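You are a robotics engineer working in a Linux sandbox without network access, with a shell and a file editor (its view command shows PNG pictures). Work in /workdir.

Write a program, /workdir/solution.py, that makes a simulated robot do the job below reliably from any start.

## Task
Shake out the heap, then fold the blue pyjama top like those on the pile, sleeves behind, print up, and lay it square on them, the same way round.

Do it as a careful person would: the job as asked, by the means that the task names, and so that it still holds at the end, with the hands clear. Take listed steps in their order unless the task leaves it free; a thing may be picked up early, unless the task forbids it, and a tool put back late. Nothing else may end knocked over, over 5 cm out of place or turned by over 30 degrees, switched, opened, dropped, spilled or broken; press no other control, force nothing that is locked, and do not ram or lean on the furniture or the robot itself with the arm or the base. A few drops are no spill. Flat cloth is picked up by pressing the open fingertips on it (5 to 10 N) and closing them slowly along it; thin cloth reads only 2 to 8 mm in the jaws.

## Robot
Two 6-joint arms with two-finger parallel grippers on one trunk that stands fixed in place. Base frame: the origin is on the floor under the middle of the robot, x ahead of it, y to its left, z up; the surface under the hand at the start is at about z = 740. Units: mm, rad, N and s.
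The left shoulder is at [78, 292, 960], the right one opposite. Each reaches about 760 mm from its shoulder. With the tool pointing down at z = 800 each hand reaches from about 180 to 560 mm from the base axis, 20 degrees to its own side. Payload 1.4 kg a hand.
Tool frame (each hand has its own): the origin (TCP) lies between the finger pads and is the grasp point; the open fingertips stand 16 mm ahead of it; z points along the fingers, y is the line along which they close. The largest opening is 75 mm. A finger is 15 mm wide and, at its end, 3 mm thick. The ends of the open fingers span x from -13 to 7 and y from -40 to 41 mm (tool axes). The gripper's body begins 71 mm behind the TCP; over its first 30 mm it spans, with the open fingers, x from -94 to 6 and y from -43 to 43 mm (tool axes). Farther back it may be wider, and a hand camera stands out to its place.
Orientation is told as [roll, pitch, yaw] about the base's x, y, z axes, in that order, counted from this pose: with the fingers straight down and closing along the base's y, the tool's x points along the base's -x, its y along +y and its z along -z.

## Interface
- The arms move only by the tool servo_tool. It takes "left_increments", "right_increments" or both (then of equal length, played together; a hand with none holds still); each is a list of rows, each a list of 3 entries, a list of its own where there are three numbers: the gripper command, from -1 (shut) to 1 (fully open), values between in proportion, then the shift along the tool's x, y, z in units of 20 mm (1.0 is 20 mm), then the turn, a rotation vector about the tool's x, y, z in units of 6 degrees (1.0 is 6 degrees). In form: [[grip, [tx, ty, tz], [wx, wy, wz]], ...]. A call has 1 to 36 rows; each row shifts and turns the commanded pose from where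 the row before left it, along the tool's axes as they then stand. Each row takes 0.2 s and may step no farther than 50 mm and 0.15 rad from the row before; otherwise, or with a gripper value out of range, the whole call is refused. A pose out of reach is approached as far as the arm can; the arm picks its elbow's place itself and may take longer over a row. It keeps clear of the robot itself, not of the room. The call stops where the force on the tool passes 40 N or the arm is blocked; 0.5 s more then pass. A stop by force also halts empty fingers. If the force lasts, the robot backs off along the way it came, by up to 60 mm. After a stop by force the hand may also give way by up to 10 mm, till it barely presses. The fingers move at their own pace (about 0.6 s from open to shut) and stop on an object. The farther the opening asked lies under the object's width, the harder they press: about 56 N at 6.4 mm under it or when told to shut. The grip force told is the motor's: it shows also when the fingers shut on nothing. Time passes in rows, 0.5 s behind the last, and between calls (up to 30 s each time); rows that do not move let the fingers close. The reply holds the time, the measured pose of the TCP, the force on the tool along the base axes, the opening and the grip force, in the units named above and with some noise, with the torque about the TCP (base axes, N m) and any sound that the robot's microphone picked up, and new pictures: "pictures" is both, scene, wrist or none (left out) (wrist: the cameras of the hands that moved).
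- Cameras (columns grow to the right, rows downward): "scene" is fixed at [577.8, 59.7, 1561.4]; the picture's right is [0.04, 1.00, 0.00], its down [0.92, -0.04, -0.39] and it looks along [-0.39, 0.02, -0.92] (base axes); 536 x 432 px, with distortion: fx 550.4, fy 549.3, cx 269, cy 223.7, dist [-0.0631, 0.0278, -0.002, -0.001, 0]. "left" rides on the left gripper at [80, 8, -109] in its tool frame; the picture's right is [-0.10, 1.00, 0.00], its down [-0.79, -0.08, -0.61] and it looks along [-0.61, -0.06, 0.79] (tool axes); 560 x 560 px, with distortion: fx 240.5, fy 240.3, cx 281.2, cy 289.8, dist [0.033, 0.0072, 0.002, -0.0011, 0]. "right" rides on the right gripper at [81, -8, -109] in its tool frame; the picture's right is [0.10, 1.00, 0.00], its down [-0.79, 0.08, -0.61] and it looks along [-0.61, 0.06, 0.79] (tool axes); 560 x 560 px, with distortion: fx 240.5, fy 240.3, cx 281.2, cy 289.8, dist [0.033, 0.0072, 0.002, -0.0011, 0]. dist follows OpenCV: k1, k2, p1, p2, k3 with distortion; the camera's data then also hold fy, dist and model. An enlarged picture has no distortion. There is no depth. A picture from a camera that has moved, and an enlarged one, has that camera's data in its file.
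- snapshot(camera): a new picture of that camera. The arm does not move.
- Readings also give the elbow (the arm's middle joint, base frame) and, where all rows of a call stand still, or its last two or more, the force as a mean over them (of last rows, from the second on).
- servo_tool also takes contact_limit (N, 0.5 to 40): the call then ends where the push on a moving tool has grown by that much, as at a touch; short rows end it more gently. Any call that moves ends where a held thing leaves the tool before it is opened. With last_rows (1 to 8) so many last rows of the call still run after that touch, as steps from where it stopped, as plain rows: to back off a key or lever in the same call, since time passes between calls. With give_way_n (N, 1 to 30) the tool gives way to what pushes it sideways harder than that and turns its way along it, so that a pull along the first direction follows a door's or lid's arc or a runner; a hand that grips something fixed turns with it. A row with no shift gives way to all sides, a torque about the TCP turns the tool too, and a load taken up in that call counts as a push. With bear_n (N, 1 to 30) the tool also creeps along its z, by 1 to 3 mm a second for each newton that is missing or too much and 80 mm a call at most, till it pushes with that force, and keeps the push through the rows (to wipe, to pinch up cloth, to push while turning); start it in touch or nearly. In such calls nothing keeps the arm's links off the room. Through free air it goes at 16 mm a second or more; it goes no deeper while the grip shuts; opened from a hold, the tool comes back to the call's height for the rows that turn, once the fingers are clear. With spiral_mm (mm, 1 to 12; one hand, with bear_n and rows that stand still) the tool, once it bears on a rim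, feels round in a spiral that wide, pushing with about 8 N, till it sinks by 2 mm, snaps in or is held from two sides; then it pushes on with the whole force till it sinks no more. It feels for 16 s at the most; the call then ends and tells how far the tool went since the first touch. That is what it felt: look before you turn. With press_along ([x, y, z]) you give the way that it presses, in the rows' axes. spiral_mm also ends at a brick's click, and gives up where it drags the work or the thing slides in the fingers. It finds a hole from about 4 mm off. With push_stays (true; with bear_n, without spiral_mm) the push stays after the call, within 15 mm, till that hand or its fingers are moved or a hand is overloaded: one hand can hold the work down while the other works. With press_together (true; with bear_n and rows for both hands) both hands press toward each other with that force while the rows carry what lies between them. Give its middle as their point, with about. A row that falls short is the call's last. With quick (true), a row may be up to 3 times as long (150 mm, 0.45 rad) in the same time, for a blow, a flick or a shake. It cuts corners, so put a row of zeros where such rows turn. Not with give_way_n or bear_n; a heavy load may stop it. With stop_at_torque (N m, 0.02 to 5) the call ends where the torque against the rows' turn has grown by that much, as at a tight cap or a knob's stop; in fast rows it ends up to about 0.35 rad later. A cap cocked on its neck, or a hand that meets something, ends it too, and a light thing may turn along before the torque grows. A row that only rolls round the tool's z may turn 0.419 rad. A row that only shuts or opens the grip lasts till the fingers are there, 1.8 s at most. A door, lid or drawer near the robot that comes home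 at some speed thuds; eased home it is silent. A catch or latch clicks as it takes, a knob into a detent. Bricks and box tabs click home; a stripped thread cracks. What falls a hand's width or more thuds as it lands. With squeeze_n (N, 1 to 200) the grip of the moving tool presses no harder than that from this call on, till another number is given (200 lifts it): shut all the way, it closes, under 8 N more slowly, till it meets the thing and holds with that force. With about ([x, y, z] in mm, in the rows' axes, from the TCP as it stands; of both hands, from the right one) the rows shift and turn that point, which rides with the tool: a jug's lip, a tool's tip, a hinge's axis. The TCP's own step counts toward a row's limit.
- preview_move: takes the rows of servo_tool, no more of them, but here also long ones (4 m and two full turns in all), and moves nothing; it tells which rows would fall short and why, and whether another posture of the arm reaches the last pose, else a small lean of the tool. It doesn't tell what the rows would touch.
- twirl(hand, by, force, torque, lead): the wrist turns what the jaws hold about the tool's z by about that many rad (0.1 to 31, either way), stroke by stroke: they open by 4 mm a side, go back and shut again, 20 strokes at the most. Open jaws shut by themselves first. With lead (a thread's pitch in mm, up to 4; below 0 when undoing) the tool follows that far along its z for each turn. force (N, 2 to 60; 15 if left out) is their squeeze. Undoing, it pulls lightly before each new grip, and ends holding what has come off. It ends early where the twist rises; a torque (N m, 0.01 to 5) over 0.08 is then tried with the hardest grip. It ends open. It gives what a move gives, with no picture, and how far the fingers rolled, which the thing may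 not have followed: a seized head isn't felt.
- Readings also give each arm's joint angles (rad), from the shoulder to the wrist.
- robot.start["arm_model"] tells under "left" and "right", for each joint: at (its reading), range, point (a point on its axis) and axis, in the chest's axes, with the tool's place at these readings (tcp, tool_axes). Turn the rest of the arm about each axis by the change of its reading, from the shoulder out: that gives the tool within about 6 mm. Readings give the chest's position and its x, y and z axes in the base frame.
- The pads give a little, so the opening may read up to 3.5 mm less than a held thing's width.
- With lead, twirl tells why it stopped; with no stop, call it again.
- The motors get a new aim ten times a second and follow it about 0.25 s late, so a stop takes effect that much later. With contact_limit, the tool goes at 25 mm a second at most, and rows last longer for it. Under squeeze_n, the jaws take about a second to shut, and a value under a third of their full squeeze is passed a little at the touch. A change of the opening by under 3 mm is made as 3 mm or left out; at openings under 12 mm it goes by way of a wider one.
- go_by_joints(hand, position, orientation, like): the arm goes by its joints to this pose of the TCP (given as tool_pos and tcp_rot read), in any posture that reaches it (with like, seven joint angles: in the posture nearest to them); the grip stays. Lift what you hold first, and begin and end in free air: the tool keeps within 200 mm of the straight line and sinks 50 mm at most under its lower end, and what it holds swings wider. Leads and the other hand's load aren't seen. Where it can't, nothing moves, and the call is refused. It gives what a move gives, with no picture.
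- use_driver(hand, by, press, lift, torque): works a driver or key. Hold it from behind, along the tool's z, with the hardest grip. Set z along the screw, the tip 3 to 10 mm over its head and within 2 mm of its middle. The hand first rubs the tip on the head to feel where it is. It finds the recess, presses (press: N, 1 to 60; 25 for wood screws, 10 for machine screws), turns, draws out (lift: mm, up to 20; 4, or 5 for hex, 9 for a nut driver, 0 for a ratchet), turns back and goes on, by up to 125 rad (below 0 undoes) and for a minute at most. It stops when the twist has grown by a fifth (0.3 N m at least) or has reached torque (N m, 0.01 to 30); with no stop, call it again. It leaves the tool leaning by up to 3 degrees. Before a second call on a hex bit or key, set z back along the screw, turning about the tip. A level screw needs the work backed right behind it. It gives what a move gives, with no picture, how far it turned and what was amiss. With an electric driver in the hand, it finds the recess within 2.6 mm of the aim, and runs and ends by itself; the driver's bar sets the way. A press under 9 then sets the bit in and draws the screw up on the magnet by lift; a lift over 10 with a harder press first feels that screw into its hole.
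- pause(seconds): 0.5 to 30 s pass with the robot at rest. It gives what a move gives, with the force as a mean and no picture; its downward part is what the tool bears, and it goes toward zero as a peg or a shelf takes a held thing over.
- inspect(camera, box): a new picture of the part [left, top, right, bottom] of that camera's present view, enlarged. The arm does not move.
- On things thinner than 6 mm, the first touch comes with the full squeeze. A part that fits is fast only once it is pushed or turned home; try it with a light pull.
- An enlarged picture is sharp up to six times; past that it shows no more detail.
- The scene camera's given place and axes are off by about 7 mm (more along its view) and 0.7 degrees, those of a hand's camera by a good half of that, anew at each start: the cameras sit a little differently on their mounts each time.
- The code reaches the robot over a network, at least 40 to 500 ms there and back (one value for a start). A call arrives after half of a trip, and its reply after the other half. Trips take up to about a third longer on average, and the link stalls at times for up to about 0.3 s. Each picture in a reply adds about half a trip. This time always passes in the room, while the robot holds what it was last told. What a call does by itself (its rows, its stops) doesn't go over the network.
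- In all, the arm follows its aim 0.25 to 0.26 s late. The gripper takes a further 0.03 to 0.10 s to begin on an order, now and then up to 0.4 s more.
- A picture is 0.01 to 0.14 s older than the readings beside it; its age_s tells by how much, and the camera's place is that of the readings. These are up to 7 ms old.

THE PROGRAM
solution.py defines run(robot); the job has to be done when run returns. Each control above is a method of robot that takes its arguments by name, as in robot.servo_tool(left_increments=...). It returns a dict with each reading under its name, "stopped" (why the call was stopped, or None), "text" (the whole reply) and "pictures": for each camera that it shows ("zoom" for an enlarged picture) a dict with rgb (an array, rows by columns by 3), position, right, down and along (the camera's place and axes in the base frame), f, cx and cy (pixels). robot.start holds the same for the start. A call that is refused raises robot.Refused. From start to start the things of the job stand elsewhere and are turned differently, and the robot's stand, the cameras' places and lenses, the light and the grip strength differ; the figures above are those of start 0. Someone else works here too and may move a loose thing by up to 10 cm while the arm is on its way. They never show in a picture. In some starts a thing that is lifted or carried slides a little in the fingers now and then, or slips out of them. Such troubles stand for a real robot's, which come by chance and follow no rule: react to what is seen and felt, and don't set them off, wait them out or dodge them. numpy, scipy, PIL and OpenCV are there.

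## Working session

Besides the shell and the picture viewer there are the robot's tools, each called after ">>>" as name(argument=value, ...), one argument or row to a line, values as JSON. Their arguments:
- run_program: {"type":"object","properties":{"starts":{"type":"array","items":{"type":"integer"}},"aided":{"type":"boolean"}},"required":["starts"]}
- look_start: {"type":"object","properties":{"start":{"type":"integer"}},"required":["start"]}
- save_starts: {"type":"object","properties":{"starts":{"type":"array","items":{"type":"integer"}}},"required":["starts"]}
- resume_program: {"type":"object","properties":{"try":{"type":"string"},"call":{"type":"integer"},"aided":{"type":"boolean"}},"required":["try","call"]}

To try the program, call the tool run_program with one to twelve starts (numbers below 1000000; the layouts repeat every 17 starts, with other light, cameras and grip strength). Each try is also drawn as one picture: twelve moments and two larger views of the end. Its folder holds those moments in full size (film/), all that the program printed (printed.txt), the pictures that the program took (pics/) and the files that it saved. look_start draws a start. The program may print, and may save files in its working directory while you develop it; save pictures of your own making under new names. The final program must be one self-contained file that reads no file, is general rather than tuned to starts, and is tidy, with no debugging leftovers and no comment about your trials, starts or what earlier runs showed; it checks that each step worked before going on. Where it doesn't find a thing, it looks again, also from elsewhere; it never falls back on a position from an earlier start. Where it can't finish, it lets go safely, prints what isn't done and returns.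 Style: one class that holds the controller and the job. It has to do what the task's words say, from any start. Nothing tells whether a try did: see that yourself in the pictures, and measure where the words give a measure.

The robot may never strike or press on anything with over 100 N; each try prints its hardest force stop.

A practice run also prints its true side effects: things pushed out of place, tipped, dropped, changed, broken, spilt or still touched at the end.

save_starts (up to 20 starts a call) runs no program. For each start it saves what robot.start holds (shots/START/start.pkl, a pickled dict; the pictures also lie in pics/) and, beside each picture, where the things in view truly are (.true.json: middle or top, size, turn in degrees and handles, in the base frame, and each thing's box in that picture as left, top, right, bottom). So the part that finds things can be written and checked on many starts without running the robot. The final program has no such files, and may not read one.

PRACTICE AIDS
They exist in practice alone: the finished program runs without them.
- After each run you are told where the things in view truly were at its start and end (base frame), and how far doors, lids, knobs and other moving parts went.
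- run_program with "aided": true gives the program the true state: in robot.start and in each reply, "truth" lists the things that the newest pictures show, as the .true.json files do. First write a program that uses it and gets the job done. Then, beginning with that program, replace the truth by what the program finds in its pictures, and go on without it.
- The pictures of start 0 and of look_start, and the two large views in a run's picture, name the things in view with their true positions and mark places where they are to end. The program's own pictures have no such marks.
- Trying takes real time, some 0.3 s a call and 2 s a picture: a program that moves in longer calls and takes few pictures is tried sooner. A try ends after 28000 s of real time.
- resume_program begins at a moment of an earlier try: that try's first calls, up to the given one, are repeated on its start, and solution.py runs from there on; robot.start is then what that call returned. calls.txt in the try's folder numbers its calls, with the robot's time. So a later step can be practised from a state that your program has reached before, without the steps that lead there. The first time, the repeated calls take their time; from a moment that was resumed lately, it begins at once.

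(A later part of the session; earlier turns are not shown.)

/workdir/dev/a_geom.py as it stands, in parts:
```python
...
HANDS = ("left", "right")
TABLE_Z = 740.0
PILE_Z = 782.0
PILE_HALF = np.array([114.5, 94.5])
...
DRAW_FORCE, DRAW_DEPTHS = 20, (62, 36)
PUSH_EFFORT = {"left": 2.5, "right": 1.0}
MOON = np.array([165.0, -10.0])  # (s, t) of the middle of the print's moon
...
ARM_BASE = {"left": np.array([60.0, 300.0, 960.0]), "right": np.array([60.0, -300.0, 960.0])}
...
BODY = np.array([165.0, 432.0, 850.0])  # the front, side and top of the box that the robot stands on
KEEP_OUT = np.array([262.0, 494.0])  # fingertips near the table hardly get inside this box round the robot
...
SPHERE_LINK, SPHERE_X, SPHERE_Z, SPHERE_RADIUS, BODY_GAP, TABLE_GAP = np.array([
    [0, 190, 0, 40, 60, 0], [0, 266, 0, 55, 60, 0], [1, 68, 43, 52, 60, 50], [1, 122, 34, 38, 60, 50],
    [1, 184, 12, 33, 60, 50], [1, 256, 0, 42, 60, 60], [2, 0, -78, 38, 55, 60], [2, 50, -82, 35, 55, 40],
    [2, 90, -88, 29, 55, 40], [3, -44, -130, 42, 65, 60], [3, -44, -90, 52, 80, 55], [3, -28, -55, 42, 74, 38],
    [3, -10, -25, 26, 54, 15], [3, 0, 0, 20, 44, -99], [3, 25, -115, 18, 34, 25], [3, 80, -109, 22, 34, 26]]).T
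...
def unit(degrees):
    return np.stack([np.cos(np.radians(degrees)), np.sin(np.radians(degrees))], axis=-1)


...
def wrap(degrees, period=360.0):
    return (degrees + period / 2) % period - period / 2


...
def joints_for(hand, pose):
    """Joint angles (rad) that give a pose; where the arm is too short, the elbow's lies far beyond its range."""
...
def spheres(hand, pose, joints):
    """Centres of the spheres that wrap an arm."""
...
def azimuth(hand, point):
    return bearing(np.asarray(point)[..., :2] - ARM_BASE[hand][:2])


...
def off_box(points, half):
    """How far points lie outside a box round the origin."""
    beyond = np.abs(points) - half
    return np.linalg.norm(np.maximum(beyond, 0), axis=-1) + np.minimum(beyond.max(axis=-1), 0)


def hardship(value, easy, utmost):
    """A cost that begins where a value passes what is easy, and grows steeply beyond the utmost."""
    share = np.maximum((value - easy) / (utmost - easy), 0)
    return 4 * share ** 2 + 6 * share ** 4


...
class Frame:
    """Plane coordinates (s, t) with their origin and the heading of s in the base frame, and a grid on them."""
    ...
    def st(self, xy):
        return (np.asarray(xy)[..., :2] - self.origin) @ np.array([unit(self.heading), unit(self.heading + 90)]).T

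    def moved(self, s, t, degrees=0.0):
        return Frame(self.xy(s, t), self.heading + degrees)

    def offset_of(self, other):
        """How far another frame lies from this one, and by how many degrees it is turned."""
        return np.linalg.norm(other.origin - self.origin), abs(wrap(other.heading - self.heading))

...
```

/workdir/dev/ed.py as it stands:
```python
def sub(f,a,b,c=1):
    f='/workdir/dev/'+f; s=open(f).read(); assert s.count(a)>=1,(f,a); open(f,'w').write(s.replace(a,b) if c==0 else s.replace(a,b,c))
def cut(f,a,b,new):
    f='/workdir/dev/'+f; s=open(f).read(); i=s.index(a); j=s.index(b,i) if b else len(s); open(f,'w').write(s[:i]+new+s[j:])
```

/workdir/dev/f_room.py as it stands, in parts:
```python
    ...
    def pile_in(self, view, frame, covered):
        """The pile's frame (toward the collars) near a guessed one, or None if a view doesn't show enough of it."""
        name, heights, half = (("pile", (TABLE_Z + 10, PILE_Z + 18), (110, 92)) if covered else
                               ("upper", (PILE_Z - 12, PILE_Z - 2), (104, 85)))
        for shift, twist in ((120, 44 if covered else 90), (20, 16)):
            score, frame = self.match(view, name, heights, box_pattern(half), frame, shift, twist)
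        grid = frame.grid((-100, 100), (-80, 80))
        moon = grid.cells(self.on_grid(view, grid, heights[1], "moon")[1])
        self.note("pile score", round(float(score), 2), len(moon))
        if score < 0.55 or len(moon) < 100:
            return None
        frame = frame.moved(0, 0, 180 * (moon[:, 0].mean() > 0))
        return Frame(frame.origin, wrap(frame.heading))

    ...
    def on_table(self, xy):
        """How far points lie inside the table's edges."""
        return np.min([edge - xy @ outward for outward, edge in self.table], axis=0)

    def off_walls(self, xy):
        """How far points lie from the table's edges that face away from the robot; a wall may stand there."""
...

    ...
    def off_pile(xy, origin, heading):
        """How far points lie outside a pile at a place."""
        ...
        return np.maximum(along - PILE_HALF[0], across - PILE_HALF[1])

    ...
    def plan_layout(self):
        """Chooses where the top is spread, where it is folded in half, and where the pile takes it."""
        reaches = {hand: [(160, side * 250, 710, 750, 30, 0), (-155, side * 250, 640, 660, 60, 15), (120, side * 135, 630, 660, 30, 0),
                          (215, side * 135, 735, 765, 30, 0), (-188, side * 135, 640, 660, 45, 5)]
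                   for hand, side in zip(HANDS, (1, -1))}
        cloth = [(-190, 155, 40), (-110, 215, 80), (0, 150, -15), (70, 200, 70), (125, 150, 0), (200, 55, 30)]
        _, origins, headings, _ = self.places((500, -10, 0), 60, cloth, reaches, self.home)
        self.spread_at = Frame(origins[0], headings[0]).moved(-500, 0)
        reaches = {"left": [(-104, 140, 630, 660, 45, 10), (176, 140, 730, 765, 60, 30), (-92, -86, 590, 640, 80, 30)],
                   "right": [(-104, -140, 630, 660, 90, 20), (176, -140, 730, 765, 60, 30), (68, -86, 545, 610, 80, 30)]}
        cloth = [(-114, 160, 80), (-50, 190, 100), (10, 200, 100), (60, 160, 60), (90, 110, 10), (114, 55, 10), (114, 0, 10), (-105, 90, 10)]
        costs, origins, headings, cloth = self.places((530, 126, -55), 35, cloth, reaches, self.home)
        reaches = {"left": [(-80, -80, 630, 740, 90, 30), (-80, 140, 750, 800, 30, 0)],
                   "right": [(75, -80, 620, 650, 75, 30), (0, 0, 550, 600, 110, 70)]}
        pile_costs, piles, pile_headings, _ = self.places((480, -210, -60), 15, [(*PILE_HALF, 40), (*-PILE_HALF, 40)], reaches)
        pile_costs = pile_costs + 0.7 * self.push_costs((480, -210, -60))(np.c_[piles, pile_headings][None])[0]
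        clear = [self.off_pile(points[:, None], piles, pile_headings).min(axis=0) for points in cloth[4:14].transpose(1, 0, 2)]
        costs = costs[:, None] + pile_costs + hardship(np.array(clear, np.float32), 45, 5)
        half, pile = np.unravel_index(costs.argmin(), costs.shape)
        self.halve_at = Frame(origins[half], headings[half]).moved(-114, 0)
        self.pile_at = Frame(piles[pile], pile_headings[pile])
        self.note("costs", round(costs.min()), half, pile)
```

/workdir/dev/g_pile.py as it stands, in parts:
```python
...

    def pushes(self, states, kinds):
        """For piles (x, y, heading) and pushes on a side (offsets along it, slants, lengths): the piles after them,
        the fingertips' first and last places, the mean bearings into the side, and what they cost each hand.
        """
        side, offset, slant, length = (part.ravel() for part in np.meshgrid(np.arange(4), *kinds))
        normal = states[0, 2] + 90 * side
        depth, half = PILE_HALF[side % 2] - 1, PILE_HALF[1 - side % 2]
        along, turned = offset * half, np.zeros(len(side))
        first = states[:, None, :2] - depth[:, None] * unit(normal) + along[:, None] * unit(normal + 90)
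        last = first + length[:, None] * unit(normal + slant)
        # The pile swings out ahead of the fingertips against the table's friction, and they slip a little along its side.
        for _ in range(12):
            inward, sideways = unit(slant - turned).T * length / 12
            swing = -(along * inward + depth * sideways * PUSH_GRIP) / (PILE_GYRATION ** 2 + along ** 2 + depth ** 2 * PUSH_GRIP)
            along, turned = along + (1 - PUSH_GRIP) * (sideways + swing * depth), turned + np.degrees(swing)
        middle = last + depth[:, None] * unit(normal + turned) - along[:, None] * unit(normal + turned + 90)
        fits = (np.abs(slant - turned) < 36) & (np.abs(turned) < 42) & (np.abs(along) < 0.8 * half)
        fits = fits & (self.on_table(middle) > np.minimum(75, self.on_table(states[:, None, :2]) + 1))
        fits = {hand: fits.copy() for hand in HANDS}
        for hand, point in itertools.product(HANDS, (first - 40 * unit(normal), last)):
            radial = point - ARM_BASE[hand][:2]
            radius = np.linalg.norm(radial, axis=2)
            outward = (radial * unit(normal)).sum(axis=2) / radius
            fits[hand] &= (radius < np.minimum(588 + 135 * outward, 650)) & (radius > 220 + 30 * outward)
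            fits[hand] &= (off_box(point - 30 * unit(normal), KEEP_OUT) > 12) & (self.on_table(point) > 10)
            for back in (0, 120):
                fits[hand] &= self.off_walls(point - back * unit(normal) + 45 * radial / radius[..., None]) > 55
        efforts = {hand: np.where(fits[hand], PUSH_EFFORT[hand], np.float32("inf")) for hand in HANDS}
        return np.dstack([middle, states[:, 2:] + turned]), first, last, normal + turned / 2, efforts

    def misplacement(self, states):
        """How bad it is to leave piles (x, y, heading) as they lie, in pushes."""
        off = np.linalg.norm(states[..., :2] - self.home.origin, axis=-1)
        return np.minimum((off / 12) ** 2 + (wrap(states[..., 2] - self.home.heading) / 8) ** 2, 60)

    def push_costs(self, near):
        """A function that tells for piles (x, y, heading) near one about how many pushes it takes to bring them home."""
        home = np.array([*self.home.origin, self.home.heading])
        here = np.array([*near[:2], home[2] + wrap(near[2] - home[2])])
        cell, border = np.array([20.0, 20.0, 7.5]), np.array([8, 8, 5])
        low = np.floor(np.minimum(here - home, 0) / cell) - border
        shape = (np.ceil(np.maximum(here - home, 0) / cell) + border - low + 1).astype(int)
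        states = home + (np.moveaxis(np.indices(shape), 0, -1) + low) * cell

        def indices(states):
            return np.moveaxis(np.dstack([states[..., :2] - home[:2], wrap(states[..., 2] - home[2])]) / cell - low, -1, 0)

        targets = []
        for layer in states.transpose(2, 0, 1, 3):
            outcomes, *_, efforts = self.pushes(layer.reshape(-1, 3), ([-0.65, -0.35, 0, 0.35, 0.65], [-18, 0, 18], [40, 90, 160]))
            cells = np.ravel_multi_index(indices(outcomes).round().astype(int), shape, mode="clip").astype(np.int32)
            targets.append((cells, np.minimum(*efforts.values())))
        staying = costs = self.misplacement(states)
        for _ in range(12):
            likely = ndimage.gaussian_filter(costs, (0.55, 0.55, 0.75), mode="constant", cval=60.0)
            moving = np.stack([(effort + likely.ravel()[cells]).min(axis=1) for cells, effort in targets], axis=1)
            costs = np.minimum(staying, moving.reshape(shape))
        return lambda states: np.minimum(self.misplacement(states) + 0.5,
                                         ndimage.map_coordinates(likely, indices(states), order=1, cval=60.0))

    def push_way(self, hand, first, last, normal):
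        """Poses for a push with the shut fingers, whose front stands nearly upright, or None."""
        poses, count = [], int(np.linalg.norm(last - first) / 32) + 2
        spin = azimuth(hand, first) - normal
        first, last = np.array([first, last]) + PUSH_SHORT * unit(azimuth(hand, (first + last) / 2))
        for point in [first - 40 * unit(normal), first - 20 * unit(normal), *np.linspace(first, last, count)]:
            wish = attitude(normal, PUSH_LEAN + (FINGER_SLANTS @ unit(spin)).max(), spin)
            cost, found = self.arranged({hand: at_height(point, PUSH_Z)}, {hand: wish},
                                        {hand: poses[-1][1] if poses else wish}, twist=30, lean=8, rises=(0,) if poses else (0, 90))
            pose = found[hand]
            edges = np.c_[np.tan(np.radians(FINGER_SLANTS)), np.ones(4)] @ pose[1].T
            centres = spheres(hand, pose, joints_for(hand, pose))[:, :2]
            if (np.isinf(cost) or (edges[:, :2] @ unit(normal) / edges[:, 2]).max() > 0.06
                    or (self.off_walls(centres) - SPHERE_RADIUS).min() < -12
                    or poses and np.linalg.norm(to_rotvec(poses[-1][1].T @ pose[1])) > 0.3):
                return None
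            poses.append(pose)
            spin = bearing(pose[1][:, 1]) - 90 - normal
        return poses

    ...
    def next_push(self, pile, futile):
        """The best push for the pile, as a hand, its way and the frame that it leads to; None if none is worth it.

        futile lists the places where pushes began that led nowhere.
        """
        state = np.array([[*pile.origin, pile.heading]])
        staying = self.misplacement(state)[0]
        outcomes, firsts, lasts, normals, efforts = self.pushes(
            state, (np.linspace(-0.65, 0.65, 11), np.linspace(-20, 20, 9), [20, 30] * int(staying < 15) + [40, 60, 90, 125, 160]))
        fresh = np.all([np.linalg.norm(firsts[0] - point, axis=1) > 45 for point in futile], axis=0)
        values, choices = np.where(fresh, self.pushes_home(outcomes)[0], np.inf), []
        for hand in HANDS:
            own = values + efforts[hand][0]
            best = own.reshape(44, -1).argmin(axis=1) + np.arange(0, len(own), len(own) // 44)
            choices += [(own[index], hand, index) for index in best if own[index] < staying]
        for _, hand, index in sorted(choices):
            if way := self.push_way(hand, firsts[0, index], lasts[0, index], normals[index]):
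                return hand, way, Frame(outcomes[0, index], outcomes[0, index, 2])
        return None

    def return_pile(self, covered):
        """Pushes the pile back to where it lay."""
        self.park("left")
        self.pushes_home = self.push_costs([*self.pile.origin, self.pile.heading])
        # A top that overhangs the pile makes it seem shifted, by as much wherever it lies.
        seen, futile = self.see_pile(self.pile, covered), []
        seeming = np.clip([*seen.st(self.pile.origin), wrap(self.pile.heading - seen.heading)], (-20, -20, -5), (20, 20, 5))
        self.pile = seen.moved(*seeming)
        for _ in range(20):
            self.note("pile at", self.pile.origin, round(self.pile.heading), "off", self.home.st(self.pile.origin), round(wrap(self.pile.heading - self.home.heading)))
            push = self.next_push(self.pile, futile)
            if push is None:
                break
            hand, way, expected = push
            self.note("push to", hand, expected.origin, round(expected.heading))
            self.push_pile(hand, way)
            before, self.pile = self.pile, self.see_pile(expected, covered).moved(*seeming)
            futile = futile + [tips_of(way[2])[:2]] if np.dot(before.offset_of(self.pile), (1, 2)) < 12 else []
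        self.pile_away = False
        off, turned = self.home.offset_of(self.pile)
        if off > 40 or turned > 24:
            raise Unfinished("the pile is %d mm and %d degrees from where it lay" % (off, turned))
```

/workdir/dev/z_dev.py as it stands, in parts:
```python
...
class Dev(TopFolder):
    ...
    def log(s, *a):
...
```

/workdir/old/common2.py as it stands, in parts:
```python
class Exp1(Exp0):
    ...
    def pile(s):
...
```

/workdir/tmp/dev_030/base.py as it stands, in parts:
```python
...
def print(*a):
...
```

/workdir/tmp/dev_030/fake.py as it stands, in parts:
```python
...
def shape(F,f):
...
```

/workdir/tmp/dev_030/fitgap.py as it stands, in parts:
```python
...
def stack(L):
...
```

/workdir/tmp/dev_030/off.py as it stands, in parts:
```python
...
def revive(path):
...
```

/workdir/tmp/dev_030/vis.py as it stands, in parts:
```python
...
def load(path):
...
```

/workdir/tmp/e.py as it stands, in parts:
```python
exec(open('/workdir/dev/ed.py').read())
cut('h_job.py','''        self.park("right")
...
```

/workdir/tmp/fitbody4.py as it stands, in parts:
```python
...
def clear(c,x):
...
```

```bash
cd /workdir; cat > tmp/feas2.py <<'E'
exec(open('/workdir/dev/off.py').read())
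R=pickle.load(open('tmp/feas.pkl','rb')); s,d=revive('tmp/sv2.pkl')
rows=[]
for r in R:
    if r['ok']: continue
    s.table=r['table']; hd=r['hand']; a=r['first']-40*unit(r['normal']); b=r['last']; n=r['normal']; B=ARM_BASE[hd][:2]
    ow=s.off_walls; wall=(ow(a),ow(b)); s.off_walls=lambda xy:np.full(np.shape(xy)[:-1],999.); free=bool(s.push_way(hd,r['first'],b,n)); del s.off_walls
    rows.append((free,hd[0],r['k'],'r %d %d'%(np.linalg.norm(a-B),np.linalg.norm(b-B)),'rel %d %d'%(wrap(n-azimuth(hd,a)),wrap(n-azimuth(hd,b))),'wall %d %d'%wall,'box %d %d'%(off_box(a,KEEP_OUT),off_box(b,KEEP_OUT)),'n %d'%n))
for x in sorted(rows): print(*x)
E
OMP_NUM_THREADS=1 python3 tmp/feas2.py
```

```text
False l 7 r 592 628 rel -63 -57 wall 404 384 box 150 110 n 242
False l 16 r 605 647 rel -50 -44 wall 256 322 box 255 239 n -91
False r 1 r 458 379 rel -139 -125 wall 300 344 box 229 114 n 200
False r 1 r 460 402 rel -137 -130 wall 248 325 box 250 181 n 212
False r 1 r 462 348 rel 140 131 wall 285 296 box 243 144 n 124
False r 1 r 462 359 rel -141 -130 wall 270 379 box 247 124 n 204
False r 1 r 462 415 rel 138 130 wall 256 312 box 184 154 n 99
False r 1 r 494 416 rel -123 -100 wall 223 343 box 215 197 n 189
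False r 1 r 504 441 rel 119 105 wall 216 279 box 229 167 n 68
False r 1 r 523 485 rel 107 93 wall 210 232 box 260 205 n 49
False r 1 r 524 511 rel -114 -100 wall 234 309 box 288 311 n 178
False r 1 r 536 610 rel 92 73 wall 156 211 box 322 415 n -13
False r 1 r 540 522 rel -110 -96 wall 179 221 box 261 271 n 201
False r 2 r 447 260 rel -151 -140 wall 314 383 box 238 58 n 218
False r 2 r 458 341 rel 157 149 wall 227 285 box 263 140 n 72
False r 2 r 460 425 rel 131 122 wall 155 163 box 239 177 n 61
False r 2 r 470 410 rel -143 -136 wall 147 182 box 243 167 n 197
False r 2 r 472 432 rel -134 -125 wall 218 209 box 269 221 n 222
False r 2 r 475 343 rel 140 119 wall 215 253 box 280 120 n 52
False r 2 r 477 426 rel -126 -118 wall 162 181 box 262 195 n 220
False r 2 r 480 432 rel -127 -119 wall 332 305 box 261 227 n 247
False r 2 r 484 413 rel -138 -125 wall 129 165 box 251 144 n 200
False r 2 r 486 410 rel 137 113 wall 135 161 box 264 132 n 66
False r 2 r 494 411 rel 124 101 wall 190 190 box 300 183 n 35
False r 2 r 497 472 rel 118 94 wall 265 308 box 291 203 n 125
False r 2 r 521 486 rel -120 -98 wall 288 219 box 283 284 n -99
False r 4 r 483 396 rel 129 117 wall 383 475 box 280 189 n 125
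False r 4 r 483 403 rel 138 125 wall 428 471 box 234 192 n 112
False r 4 r 488 439 rel -125 -110 wall 378 441 box 286 222 n 234
False r 4 r 490 443 rel -143 -135 wall 396 428 box 269 236 n 232
False r 4 r 497 456 rel -115 -101 wall 385 463 box 277 195 n 228
False r 7 r 477 425 rel -142 -135 wall 201 208 box 273 213 n 212
False r 7 r 489 431 rel 123 108 wall 121 143 box 259 162 n 55
False r 7 r 508 447 rel -118 -104 wall 132 141 box 292 196 n 228
False r 8 r 473 432 rel 124 116 wall 331 410 box 193 163 n 82
False r 8 r 476 421 rel 125 118 wall 331 409 box 196 150 n 82
False r 8 r 487 453 rel 119 110 wall 347 427 box 209 193 n 80
False r 8 r 494 453 rel -115 -107 wall 370 400 box 281 250 n 256
False r 8 r 520 496 rel -103 -95 wall 335 356 box 315 293 n 262
False r 8 r 537 481 rel -116 -94 wall 314 400 box 335 248 n 244
False r 8 r 555 621 rel -74 -63 wall 309 282 box 339 370 n 272
False r 9 r 537 625 rel -58 -49 wall 525 396 box 326 423 n 311
False r 9 r 546 586 rel -71 -64 wall 588 509 box 316 372 n 306
False r 9 r 548 573 rel -82 -74 wall 578 540 box 305 353 n 299
False r 9 r 561 573 rel -92 -84 wall 545 474 box 341 367 n 282
False r 9 r 569 613 rel -67 -60 wall 564 485 box 342 401 n 309
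False r 9 r 577 593 rel -69 -62 wall 503 432 box 365 390 n 300
False r 9 r 584 637 rel 73 55 wall 412 517 box 382 406 n 72
False r 9 r 587 633 rel -45 -39 wall 483 405 box 379 430 n 323
False r 9 r 588 641 rel 49 43 wall 395 400 box 385 438 n 46
False r 9 r 590 643 rel -37 -31 wall 455 377 box 385 441 n 328
False r 9 r 592 626 rel -67 -61 wall 529 527 box 338 396 n 316
False r 9 r 593 648 rel -64 -53 wall 507 380 box 379 446 n 307
False r 9 r 594 637 rel -60 -54 wall 520 440 box 376 430 n 312
False r 9 r 597 616 rel -81 -74 wall 528 532 box 347 391 n 301
False r 16 r 457 356 rel -152 -141 wall 300 326 box 255 147 n 207
False r 16 r 459 334 rel 138 115 wall 184 292 box 209 61 n 77
False r 16 r 459 391 rel -153 -147 wall 321 337 box 256 189 n 210
False r 16 r 461 348 rel -149 -125 wall 224 277 box 243 75 n 196
False r 16 r 464 343 rel -147 -142 wall 301 362 box 262 140 n 213
False r 16 r 471 427 rel -138 -129 wall 307 368 box 248 220 n 239
False r 16 r 485 404 rel -140 -127 wall 211 241 box 270 161 n 206
False r 16 r 496 451 rel -125 -117 wall 167 188 box 259 192 n 212
False r 16 r 499 406 rel 135 123 wall 244 291 box 305 205 n 44
False r 16 r 506 373 rel -134 -114 wall 282 340 box 284 170 n -118
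False r 16 r 515 481 rel -129 -115 wall 273 292 box 293 279 n 246
True r 1 r 347 329 rel -98 -85 wall 162 202 box 81 102 n -62
True r 1 r 388 398 rel -79 -67 wall 125 139 box 122 167 n -45
True r 1 r 390 391 rel -90 -71 wall 118 157 box 109 170 n -53
True r 2 r 411 393 rel -101 -90 wall 165 203 box 145 162 n 203
True r 2 r 422 467 rel 89 63 wall 158 117 box 160 204 n 32
True r 2 r 432 436 rel 91 65 wall 139 172 box 154 205 n 44
True r 4 r 520 485 rel -108 -100 wall 380 441 box 282 225 n 230
True r 7 r 243 227 rel 108 76 wall 183 257 box 12 33 n -13
True r 7 r 277 272 rel 101 85 wall 170 218 box 68 78 n -7
True r 7 r 397 387 rel 105 93 wall 181 215 box 135 160 n 73
True r 7 r 405 399 rel 105 76 wall 181 287 box 155 197 n 77
True r 7 r 442 431 rel -91 -81 wall 136 138 box 175 151 n 235
True r 7 r 449 415 rel 131 122 wall 139 157 box 199 143 n 70
True r 7 r 477 454 rel 113 104 wall 116 120 box 230 184 n 51
```

```bash
cd /workdir; cat > tmp/feas3.py <<'E'
exec(open('/workdir/dev/off.py').read())
s,d=revive('tmp/sv2.pkl'); s.off_walls=lambda xy:np.full(np.shape(xy)[:-1],999.); B=ARM_BASE['right'][:2]; az=-40
for rel in range(-180,180,15):
    row=''; ext=[]
    for r in range(400,720,15):
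        a=B+r*unit(az); n=az+rel; w=s.push_way('right',a+40*unit(n),a+50*unit(n),n); row+='#' if w else '.'
        if w and r in (400,445,505,565):
            c=spheres('right',w[0],joints_for('right',w[0]))[:,:2]-a
            ext.append('%d:'%r+','.join('%d'%((c@unit(az+q)+SPHERE_RADIUS).max()) for q in (-60,-30,0,30,60)))
    print('%4d'%rel,row,'model %d'%min(588+135*np.cos(np.radians(rel)),650),*ext)
E
OMP_NUM_THREADS=1 python3 tmp/feas3.py
```

```text
-180 #####................. model 453 400:107,165,186,165,107 445:102,155,175,155,102
-165 #####................. model 457 400:106,170,197,178,119 445:85,146,175,165,118
-150 #####................. model 471 400:94,163,197,185,132 445:75,140,174,170,128
-135 ####.................. model 492 400:78,154,195,193,146 445:60,130,173,177,142
-120 ######................ model 520 400:64,144,193,199,159 445:50,120,172,185,157
-105 ##########........#... model 553 400:55,129,182,195,163 445:51,119,171,185,157 505:39,85,130,148,134
 -90 ###########.#...#.#.#. model 588 400:49,114,168,184,159 445:49,114,168,184,159 505:38,83,130,150,137
 -75 ###########.#......... model 622 400:38,91,148,174,160 445:38,92,149,174,160 505:32,76,129,155,147
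 -60 ###########........... model 650 400:29,68,124,155,151 445:29,69,124,154,150 505:28,70,125,154,149
 -45 #############......... model 650 400:25,51,99,128,131 445:25,52,99,128,130 505:25,53,100,127,129 565:23,43,85,113,118
 -30 ##############........ model 650 400:28,45,80,101,103 445:28,45,80,101,102 505:28,46,80,100,101 565:28,46,80,100,100
 -15 ###############....... model 650 400:37,51,71,79,74 445:37,51,71,79,74 505:37,52,71,79,73 565:37,52,71,79,73
   0 #################..... model 650 400:52,69,75,69,52 445:52,69,75,69,52 505:52,69,75,69,52 565:52,69,75,69,52
  15 ###############....... model 650 400:74,79,71,51,37 445:74,79,71,51,37 505:73,79,71,52,37 565:73,79,71,52,37
  30 ##############........ model 650 400:103,101,80,45,28 445:102,101,80,45,28 505:101,100,80,46,28 565:100,100,80,46,28
  45 #############......... model 650 400:131,128,99,51,25 445:130,128,99,52,25 505:129,127,100,53,25 565:118,113,85,43,23
  60 ###########........... model 650 400:151,155,124,68,29 445:150,154,124,69,29 505:149,154,125,70,28
  75 ###########.#......... model 622 400:160,174,148,91,38 445:160,174,149,92,38 505:147,155,129,76,32
  90 ###########.#...#.#... model 588 400:159,184,168,114,49 445:159,184,168,114,49 505:137,150,130,83,38
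 105 ##########............ model 553 400:163,195,182,129,55 445:157,185,171,119,51 505:134,148,130,85,39
 120 ######................ model 520 400:159,199,193,144,64 445:157,185,172,120,50
 135 ####.................. model 492 400:146,193,195,154,78 445:142,177,173,130,60
 150 #####................. model 471 400:132,185,197,163,94 445:128,170,174,140,75
 165 #####................. model 457 400:119,178,197,170,106 445:118,165,175,146,85
```

View /workdir/runs/050_start92/film.png

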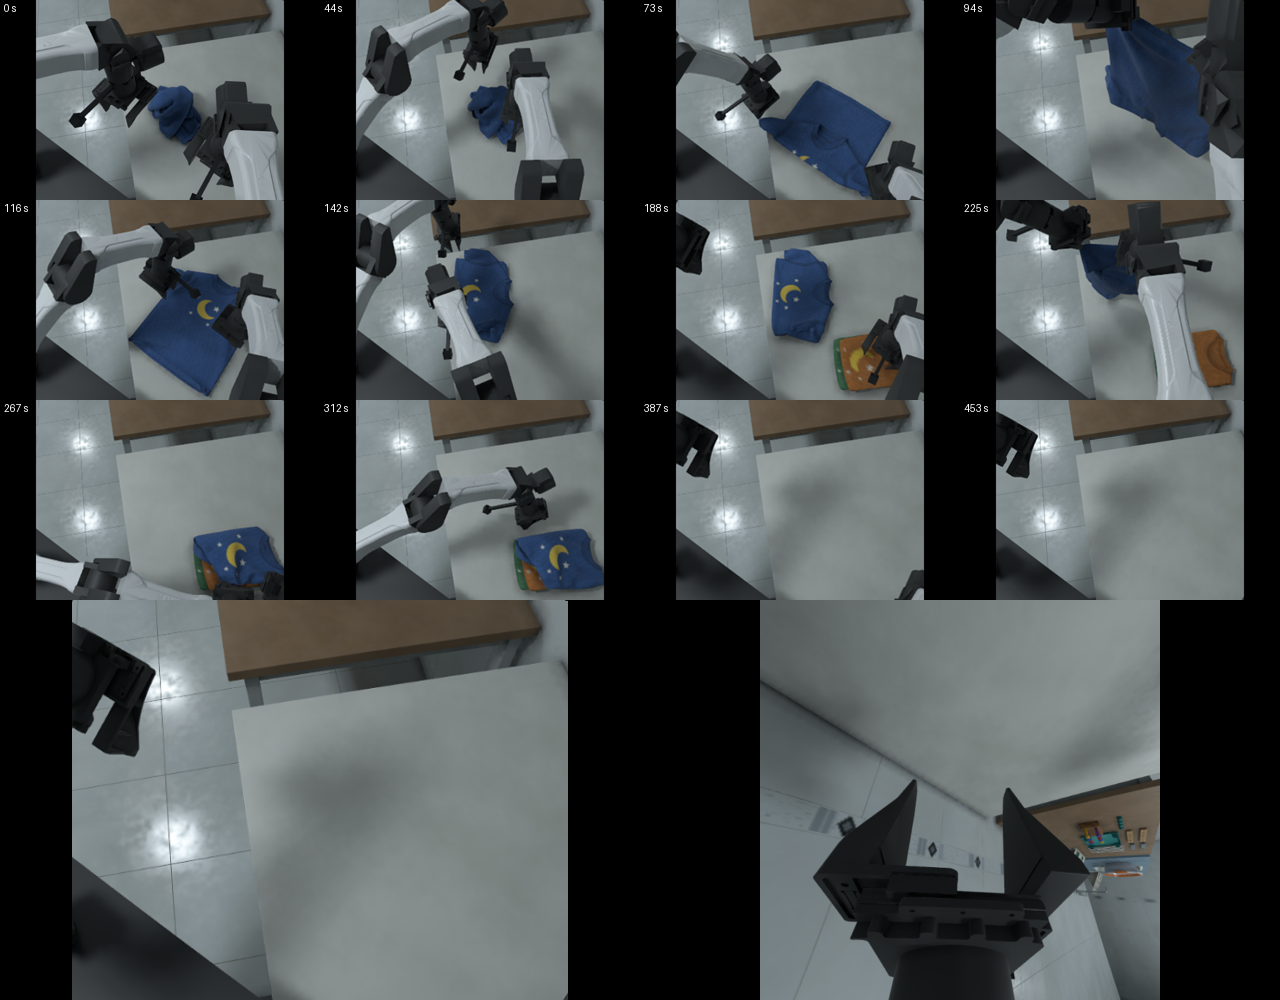

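```bash
cd /workdir; grep -E '^PILE|^score|^SCORE' runs/050_start92/log.txt | cut -c1-200; ls runs/050_start92/pics | tail -3
```

```text
PILE right true [  52. -578.] -13.0 seen [2.2 4. ] 1 green [-5.3  0.8] -3.0
PILE right true [  52. -578.] -13.0 seen [1.1 3.9] 1 green [-5.3  0.8] -3.0
PILE right true [ 455. -197.] -30.0 seen [-2.7  3.5] 1 green [-14.3   6.8] -3.0
PILE right true [ 453. -193.] -49.0 seen [-6.3  3.2] 1 green [-16.9  -1.2] -2.0
PILE left true [ 453. -193.] -49.0 seen [-13.3   2.7] 1 green [-16.9  -1.2] -2.0
SCORE corners [[-61, -86], [129, -99], [122, 78], [-125, 71]] neck [121.  -2.] top 834.0 own [[-8, -46], [-33, 49], [84, 21], [19, -56]]
PILE right true [ 453. -193.] -49.0 seen [-2.2  0.3] 2 green [-16.9  -1.2] -2.0
score corners [[-61, -86], [129, -99], [122, 78], [-125, 71]] neck [121.  -2.] top 834.0 own [[-8, -46], [-33, 49], [84, 21], [19, -56]]
PILE right true [ 432. -240.] -27.0 seen [-0.6 -3.2] 2 green [-14.4   6.2] -2.0
score corners [[-61, -88], [129, -99], [121, 79], [-124, 70]] neck [122.  -2.] top 834.0 own [[-8, -47], [-34, 47], [85, 21], [19, -58]]
PILE right true [ 407. -298.] -21.0 seen [ 0.4 -5.9] 3 green [-16.2   0.2] -3.0
score corners [[-61, -89], [133, -97], [123, 77], [-124, 69]] neck [122.  -2.] top 834.0 own [[-7, -48], [-32, 45], [85, 19], [19, -59]]
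PILE right true [ 350. -349.] -39.0 seen [ 3.6 -5.3] 3 green [-12.1   7. ] -2.0
score corners [[-63, -91], [131, -103], [123, 75], [-124, 68]] neck [121.  -5.] top 834.0 own [[-8, -50], [-33, 44], [85, 16], [18, -61]]
PILE right true [ 330. -470.] 6.0 seen [ 4.1 -6.3] 3 green [-18.8   3. ] -1.0
score corners [[-61, -95], [134, -100], [121, 75], [-126, 63]] neck [121.  -6.] top 833.0 own [[-8, -53], [-35, 40], [84, 14], [19, -63]]
PILE right true [ 180. -530.] 9.0 seen [11.2 -8.8] 4 green [ 0.6 10. ] -3.0
score corners [[-64, -96], [129, -105], [114, 78], [-127, 63]] neck [120.  -7.] top 833.0 own [[-10, -54], [-36, 39], [82, 13], [17, -64]]
PILE right true [  48. -532.] -22.0 seen [12.5 -9.1] 4 green [5.5 7.6] -2.0
score corners [[-66, -98], [127, -106], [120, 72], [-127, 58]] neck [119.  -7.] top 833.0 own [[-13, -56], [-39, 38], [79, 12], [14, -66]]
197_right.png
217_right.json
217_right.png
```

```bash
cd /workdir; cp -r dev dev_050; cat > tmp/e1.py <<'E'
exec(open('/workdir/dev/ed.py').read())
sub('a_geom.py',"PUSH_EFFORT = {","PUSH_LENGTHS = (40, 90, 160)\nPUSH_REACH = ((0, 30, 60, 100, 130), (640, 595, 560, 545, 455))  # a push's angle to the arm, and how far out it may begin\nPUSH_EFFORT = {")
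sub('g_pile.py','''    def pushes(self, states, kinds):
        """For piles (x, y, heading) and pushes on a side (offsets along it, slants, lengths): the piles after them,
        the fingertips' first and last places, the mean bearings into the side, and what they cost each hand.
        """''','''    def pushes(self, states, kinds, daring=0):
        """For piles (x, y, heading) and pushes on a side (offsets along it, slants, lengths): the piles after them,
        the fingertips' first and last places, the mean bearings into the side, and what they cost each hand.

        daring tells by how much the pushes may pass the limits within which a hand surely fits.
        """''')
cut('g_pile.py',"        fits = fits & (self.on_table(middle)","        efforts = {hand: np.where",'''        outcomes = np.dstack([middle, states[:, 2:] + turned])
        fits = fits & (self.on_table(middle) > np.minimum(75, self.on_table(states[:, None, :2]) + 1))
        fits = fits & (self.off_stand(outcomes) > np.minimum(15, self.off_stand(states[:, None]) + 1))
        fits = {hand: fits.copy() for hand in HANDS}
        for hand, (point, farther) in itertools.product(HANDS, ((first - 40 * unit(normal), 0), (last, 35))):
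            radius, outward = np.linalg.norm(point - ARM_BASE[hand][:2], axis=2), azimuth(hand, point)
            reach = np.interp(np.abs(wrap(normal - outward)), *PUSH_REACH) + farther + daring
            camera = 130 * unit(outward) - 85 * unit(normal)
            camera *= np.minimum(160 / np.linalg.norm(camera, axis=2, keepdims=True), 1)
            fits[hand] &= (radius < np.minimum(reach, 650)) & (radius > 220 + 30 * unit(normal - outward)[..., 0])
            fits[hand] &= (off_box(point - 30 * unit(normal), KEEP_OUT) > 12) & (self.on_table(point) > 10)
            fits[hand] &= self.off_walls(point + camera) > 15 - daring
''')
sub('g_pile.py',"return np.dstack([middle, states[:, 2:] + turned]), first,","return outcomes, first,")
cut('g_pile.py',"    def misplacement(self","        home = np.array([*self.home.origin",'''    def off_stand(self, states):
        """How far piles (x, y, heading) lie from the box that the robot stands on."""
        middle, heading = states[..., :2], states[..., 2]
        across = (np.abs(middle) - BODY[:2] - np.abs(unit(heading)) * PILE_HALF[0] - np.abs(unit(heading + 90)) * PILE_HALF[1]).max(axis=-1)
        return np.where((np.abs(middle) > BODY[:2] - 30).all(axis=-1), self.off_pile(np.sign(middle) * BODY[:2], middle, heading), across)

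    def misplacement(self, states):
        """How bad it is to leave piles (x, y, heading) as they lie, in pushes."""
        off, turned = np.linalg.norm(states[..., :2] - self.home.origin, axis=-1), np.abs(wrap(states[..., 2] - self.home.heading))
        return np.minimum((off / 13) ** 2 + (turned / 8) ** 2 + hardship(off, 22, 40) + hardship(self.off_stand(states), 22, 0), 60)

    def push_costs(self, near):
        """A function that tells about how many more pushes bring home piles near one that a push of some length aims at."""
''')
cut('g_pile.py',"        targets = []","    def push_way(self",'''        targets = []
        for layer in states.transpose(2, 0, 1, 3):
            outcomes, *_, efforts = self.pushes(layer.reshape(-1, 3), ([-0.65, -0.35, 0, 0.35, 0.65], [-18, 0, 18], PUSH_LENGTHS))
            cells = np.ravel_multi_index(indices(outcomes).round().astype(int), shape, mode="clip").astype(np.int32)
            targets.append((3 * cells + np.arange(cells.shape[1], dtype=np.int32) % 3, np.minimum(*efforts.values())))
        staying = costs = self.misplacement(states)
        for _ in range(14):
            # The longer a push, the less sure is where it ends.
            likely = np.stack([ndimage.gaussian_filter(costs, (5 + length / 12) * np.array([1, 1, 0.45]) / cell, mode="constant", cval=60.0)
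                               for length in PUSH_LENGTHS], axis=-1)
            moving = np.stack([(effort + likely.ravel()[cells]).min(axis=1) for cells, effort in targets], axis=1)
            costs = np.minimum(staying, moving.reshape(shape))

        def costs_after(states, lengths):
            kinds = np.broadcast_to(np.interp(lengths, PUSH_LENGTHS, range(3)), states.shape[:2])
            return np.minimum(self.misplacement(states) + 0.3 + (lengths / 50) ** 2,
                              ndimage.map_coordinates(likely, [*indices(states), kinds], order=1, cval=60.0))

        return costs_after

''')
sub('g_pile.py',"[40, 60, 90, 125, 160]))","[40, 60, 90, 125, 160]), 35)")
sub('g_pile.py',"self.pushes_home(outcomes)[0]","self.pushes_home(outcomes, np.linalg.norm(lasts - firsts, axis=2))[0]")
sub('f_room.py',"(np.c_[piles, pile_headings][None])[0]","(np.c_[piles, pile_headings][None], 90)[0]")
sub('f_room.py',"(TABLE_Z + 10, PILE_Z + 18)","(TABLE_Z + 20, PILE_Z + 30)")
sub('g_pile.py',"seeming = np.clip([*seen.st(self.pile.origin), wrap(self.pile.heading - seen.heading)], (-20, -20, -5), (20, 20, 5))","seeming = np.clip(seen.st(self.pile.origin), -20, 20) / 2")
E
python3 tmp/e1.py; cat dev/ed.py; cat > tmp/pushsim.py <<'E'
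exec(open('/workdir/dev/off.py').read())
LY=pickle.load(open('tmp/layouts.pkl','rb')); rng=np.random.default_rng(int(sys.argv[2])); REP=int(sys.argv[3]); VERB=len(sys.argv)>4
for k in eval(sys.argv[1]):
    s,d=revive(f'tmp/sv{k}.pkl'); s.table=[(u,e+rng.normal(0,5)) for u,e in LY[k]['table']]; h=LY[k]['home']; s.home=Frame(h,h[2]); t0=time.time(); s.plan_layout(); s.pile=s.pile_at; costs=s.pushes_home=s.push_costs([*s.pile.origin,s.pile.heading]); t1=time.time()-t0
    pw=s.push_way; last=[]
    def rec(*a): last.append(a); return pw(*a)
    s.push_way=rec; res=[]
    for rep in range(REP):
      P=s.pile_at.moved(*rng.normal(0,(14,14,8))); log=[]; bias=rng.normal(0,(6,6,2)); least=999
      for n in range(20):
        M=P.moved(*(bias+rng.normal(0,(3,3,1.5)))); last.clear(); p=s.next_push(M,[])
        if not p: log.append(f'end({len(last)})'); break
        hd,a,b,nrm=last[-1]; x=np.r_[P.origin,P.heading]; side=round(wrap(nrm-x[2])/90)%4; rho=rng.uniform(58,100); beta=rng.uniform(.05,.6); e=rng.normal(0,6,2); prev=None
        for q in np.r_[np.linspace(a-40*unit(nrm),a,8),np.linspace(a,b,30)]+e:
            n_=unit(x[2]+90*side); t=unit(x[2]+90*side+90); r=q-x[:2]; pen=r@n_+PILE_HALF[side%2]+2
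            if pen>0 and prev is not None:
                v=q-prev; v=v*min(1,pen/max(v@n_,1e-6)); J=np.array([-r@t,r@n_]); F=np.linalg.solve(np.eye(2)+np.outer(J,J)/rho**2+np.diag([0,beta]),[pen,v@t]); x[:2]+=F[0]*n_+F[1]*t; x[2]+=np.degrees(J@F/rho**2)
            prev=q
        x+=rng.normal(0,np.linalg.norm(b-a)*np.array([.06,.06,.025])); P=Frame(x,x[2]); least=min(least,s.off_stand(x))
        log.append(f"{'L'*(hd=='left')}{len(last)-1 or ''}:{np.linalg.norm(b-a):.0f}>{np.linalg.norm(P.origin-s.home.origin):.0f}/{wrap(P.heading-s.home.heading):.0f}")
      res.append('%d:%d/%d'%(len(log)-1,*s.home.offset_of(P))+('(s%d,%d)'%(least,s.off_stand(x)) if least<10 else ''))
      if VERB: print(' '.join(log))
    print(k,'pile',s.pile_at.origin,round(s.pile_at.heading),'V %.1f'%costs(np.array([[[*s.pile.origin,s.pile.heading]]]),90)[0,0],'cpu',round(t1),*res,flush=True)
E
(OMP_NUM_THREADS=1 timeout 560 python3 tmp/pushsim.py '[2,7,9]' 1 10 > tmp/o1.txt 2>&1 &  OMP_NUM_THREADS=1 timeout 560 python3 tmp/pushsim.py '[1,16,8]' 1 10 > tmp/o2.txt 2>&1; wait); cat tmp/o1.txt tmp/o2.txt
```

```text
def sub(f,a,b,c=1):
    f='/workdir/dev/'+f; s=open(f).read(); assert s.count(a)>=1,(f,a); open(f,'w').write(s.replace(a,b) if c==0 else s.replace(a,b,c))
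def cut(f,a,b,new):
    f='/workdir/dev/'+f; s=open(f).read(); i=s.index(a); j=s.index(b,i) if b else len(s); open(f,'w').write(s[:i]+new+s[j:])
2 pile [ 444. -234.] -68 V 10.6 cpu 17 7:6/3 8:8/2 6:3/1 7:6/7 8:5/0(s0,28) 8:5/4(s9,27) 13:1/0 7:5/0(s9,20) 7:7/2 7:18/0(s4,4)
7 pile [ 444. -210.] -66 V 13.5 cpu 23 7:7/4(s1,38) 7:10/4 7:1/7(s0,41) 9:11/0 8:12/8 7:6/6 7:23/4 11:5/4(s0,37) 7:13/1 8:21/9
9 pile [516. -66.] -42 V 15.6 cpu 15 7:8/1 6:22/2 7:13/2 4:193/67 6:16/3 7:13/0 8:10/6 6:7/5 8:19/2 8:7/6
1 pile [ 420. -402.] -80 V 11.0 cpu 30 10:7/1 8:18/3 10:3/1 9:10/1 14:16/0 9:14/5 7:1/9 8:6/0 10:5/3 8:1/7
16 pile [ 444. -282.] -73 V 11.1 cpu 18 9:7/2 9:5/2(s7,19) 9:5/1 10:1/0(s3,18) 7:10/2 19:20/1(s-7,12) 6:14/1 7:24/12(s-32,5) 8:10/6 8:17/2
8 pile [ 456. -222.] -62 V 9.0 cpu 15 6:9/2 9:4/5 7:8/0 6:28/10 6:6/5 6:9/1 8:8/0 5:7/0 6:3/2 6:6/0
```

```bash
cd /workdir; cat > tmp/e2.py <<'E'
exec(open('/workdir/dev/ed.py').read())
sub('g_pile.py',"        staying = costs = self.misplacement(states)\n","        staying = costs = self.misplacement(states)\n        grazing = hardship(self.off_stand(states), 15, -10)\n")
sub('g_pile.py',"moving.reshape(shape))","moving.reshape(shape) + grazing)")
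E
python3 tmp/e2.py; (OMP_NUM_THREADS=1 timeout 560 python3 tmp/pushsim.py '[9]' 2 24 v > tmp/o1.txt 2>&1 &  OMP_NUM_THREADS=1 timeout 560 python3 tmp/pushsim.py '[16,7,2]' 2 12 > tmp/o2.txt 2>&1; wait); cat tmp/o1.txt tmp/o2.txt
```

```text
:40>235/-83 :40>268/-75 L:90>220/-55 L4:90>168/-29 :40>151/-22 :90>95/4 :40>55/3 :60>9/3 end(0)
:90>241/-69 2:40>270/-65 L:90>222/-39 :90>146/-14 :60>100/-3 :60>30/-5 :30>7/5 end(0)
:60>235/-70 1:60>250/-59 L:90>184/-35 :90>113/-1 :60>49/-12 :40>13/0 end(0)
:60>251/-69 1:90>296/-56 L:160>191/-2 1:60>126/-13 :40>90/-7 :40>38/0 2:30>4/0 end(0)
:60>283/-73 :60>310/-53 L:160>222/-10 :90>146/6 :60>93/6 :60>42/-3 :40>7/-3 end(0)
:60>244/-64 2:60>270/-53 L:160>159/-10 :40>128/-9 :40>95/-2 :40>51/4 2:40>12/3 end(0)
:40>274/-76 :90>314/-56 L:125>223/-33 :90>176/-9 :90>94/3 :60>37/1 :40>1/3 end(0)
:90>219/-77 :90>274/-66 L:125>214/-44 L1:90>151/-10 :40>107/-10 :60>44/-0 :40>1/2 end(0)
:60>261/-79 :40>238/-71 :90>295/-52 L:125>196/-26 :90>108/-13 :40>84/-0 :40>35/-0 1:40>7/3 end(0)
:90>263/-74 :90>308/-51 L:125>214/-21 :90>118/-4 2:90>39/2 :30>10/-1 end(0)
:90>220/-71 :40>184/-66 5:40>151/-73 end(1)
:90>216/-80 :60>264/-69 L2:160>192/-39 2:40>169/-34 :60>131/-22 :60>89/-15 :90>30/-4 end(0)
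:60>205/-82 :40>231/-74 L1:60>204/-55 1:60>235/-52 L2:60>203/-40 L:90>120/-14 :40>83/-12 :40>41/-2 :30>6/4 end(0)
:90>241/-62 3:40>256/-57 L:160>171/-9 4:40>131/2 4:40>97/14 5:40>58/13 2:40>49/23 :40>64/34 end(0)
:60>236/-76 :40>250/-70 L:90>213/-43 L:90>172/-23 :60>125/-17 :60>84/-5 :40>59/2 :60>3/12 end(0)
:90>236/-70 :40>209/-65 L3:40>206/-59 L1:40>202/-52 1:40>153/-56 1:40>110/-61 :90>14/-46 end(0)
:40>256/-67 1:60>289/-51 L:125>179/-31 :60>148/-15 :90>58/7 :40>18/0 end(0)
:60>253/-67 2:60>309/-58 L:125>243/-36 :125>147/-15 :60>93/-9 :60>42/-2 :40>15/1 end(0)
:90>221/-66 L3:40>210/-54 2:40>235/-43 L:125>146/-11 :60>91/-0 :40>41/1 :40>9/-1 end(0)
:90>223/-66 3:40>241/-56 L:90>190/-18 :90>105/-8 :60>56/-3 :60>18/4 end(0)
:90>227/-74 :40>176/-65 4:60>202/-55 2:40>233/-55 L1:60>199/-38 L2:60>148/-19 2:40>110/-12 3:40>71/-3 2:60>37/10 end(0)
:60>254/-85 :40>229/-73 :90>298/-58 L:125>224/-43 L:125>146/-7 2:40>106/-8 :60>51/-5 :60>6/-3 end(0)
:60>234/-69 1:90>314/-46 L:160>186/-24 :90>130/-17 :90>85/-6 :60>49/-5 :40>35/1 :60>2/1 2:20>1/-0 2:20>0/-0 2:20>2/-1 1:20>4/1 1:20>3/0 end(0)
:60>247/-72 :90>307/-64 L:160>203/-30 :90>115/-15 :40>93/-5 :40>55/5 :40>11/2 end(0)
9 pile [528. -66.] -42 V 16.7 cpu 19 8:9/2 7:6/5 6:13/0 7:3/0 7:7/2 7:12/2 7:1/3 7:1/2 8:6/3 6:9/0 3:150/73 7:29/4 9:6/4 8:63/33 8:3/12 7:14/45 6:18/0 7:15/1 7:8/1 6:18/4 9:37/10 8:6/3 13:3/0 7:10/1
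16 pile [ 444. -282.] -73 V 12.2 cpu 24 8:2/1 8:5/0 7:10/5 14:4/1 12:16/3 11:4/3 8:13/2 9:12/1 7:11/0 9:6/7 9:1/2 8:4/0
7 pile [ 444. -210.] -66 V 14.2 cpu 22 8:10/2 8:5/1 7:7/1 9:10/1(s0,21) 10:19/0 9:4/2 8:8/3 9:11/2 8:7/11 8:6/2(s6,34) 11:14/4 9:15/3
2 pile [ 444. -234.] -68 V 11.8 cpu 15 7:9/6 9:7/3 10:10/2 11:0/0 8:11/5 11:12/7 7:2/4 13:8/5 10:5/5 8:4/13 8:11/9(s9,21) 9:21/1
```

```bash
cd /workdir; cat > tmp/v9.py <<'E'
exec(open('/workdir/dev/off.py').read())
LY=pickle.load(open('tmp/layouts.pkl','rb')); k=9
s,d=revive(f'tmp/sv{k}.pkl'); s.table=LY[k]['table']; h=LY[k]['home']; s.home=Frame(h,h[2]); print(h,s.table)
V=s.push_costs((480,-110,-60))
for hd in (-55,-45,-35,-25):
    print('heading',hd,'  y=',list(range(-180,61,30)))
    for x in range(440,620,30):
        st=np.array([[[x,y,hd] for y in range(-180,61,30)]],float); print(x,V(st,120)[0].round().astype(int), s.on_table(st[0,:,:2]).round().astype(int))
E
OMP_NUM_THREADS=1 python3 tmp/v9.py
```

```text
(746, -256, 49) [(array([0.7, 0.7]), np.float64(919.3879538588285)), (array([-0.7,  0.7]), np.float64(204.27134669809777)), (array([-0.7, -0.7]), np.float64(-220.7094510193266)), (array([ 0.7, -0.7]), np.float64(1082.4743892669212))]
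heading -55   y= [-180, -150, -120, -90, -60, -30, 0, 30, 60]
440 [60 60 59 48 29 18 14 14 22] [-32 -11  10  31  52  73  94 115 136]
470 [60 59 54 35 19 14 13 13 22] [-10  11  32  53  74  94 115 136 157]
500 [60 58 52 35 18 14 14 14 23] [ 11  32  53  74  95 116 137 158 179]
530 [59 56 51 37 22 17 16 17 26] [ 33  54  75  95 116 137 158 179 200]
560 [58 55 52 43 30 23 24 26 33] [ 54  75  96 117 138 159 180 201 222]
590 [57 56 56 52 43 41 44 46 49] [ 75  96 117 138 159 180 201 222 243]
heading -45   y= [-180, -150, -120, -90, -60, -30, 0, 30, 60]
440 [60 60 59 51 31 18 14 13 21] [-32 -11  10  31  52  73  94 115 136]
470 [60 59 55 41 21 13 12 12 21] [-10  11  32  53  74  94 115 136 157]
500 [60 57 51 34 17 13 12 13 22] [ 11  32  53  74  95 116 137 158 179]
530 [59 55 47 30 18 14 13 14 23] [ 33  54  75  95 116 137 158 179 200]
560 [56 53 46 33 21 17 18 20 28] [ 54  75  96 117 138 159 180 201 222]
590 [55 54 50 39 31 30 33 37 43] [ 75  96 117 138 159 180 201 222 243]
heading -35   y= [-180, -150, -120, -90, -60, -30, 0, 30, 60]
440 [60 60 59 51 33 19 15 13 21] [-32 -11  10  31  52  73  94 115 136]
470 [60 59 55 40 20 12 11 12 20] [-10  11  32  53  74  94 115 136 157]
500 [60 57 49 29 15 12 11 12 21] [ 11  32  53  74  95 116 137 158 179]
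530 [58 53 42 22 13 12 12 12 21] [ 33  54  75  95 116 137 158 179 200]
560 [55 50 36 20 14 13 14 15 24] [ 54  75  96 117 138 159 180 201 222]
590 [53 49 37 25 21 22 24 29 36] [ 75  96 117 138 159 180 201 222 243]
heading -25   y= [-180, -150, -120, -90, -60, -30, 0, 30, 60]
440 [60 60 59 53 36 23 19 14 21] [-32 -11  10  31  52  73  94 115 136]
470 [60 59 56 41 20 12 11 11 20] [-10  11  32  53  74  94 115 136 157]
500 [60 57 48 26 13 11 11 11 20] [ 11  32  53  74  95 116 137 158 179]
530 [58 53 36 17 11 11 11 11 20] [ 33  54  75  95 116 137 158 179 200]
560 [55 48 28 14 12 12 12 13 22] [ 54  75  96 117 138 159 180 201 222]
590 [52 45 27 19 19 19 20 24 32] [ 75  96 117 138 159 180 201 222 243]
```

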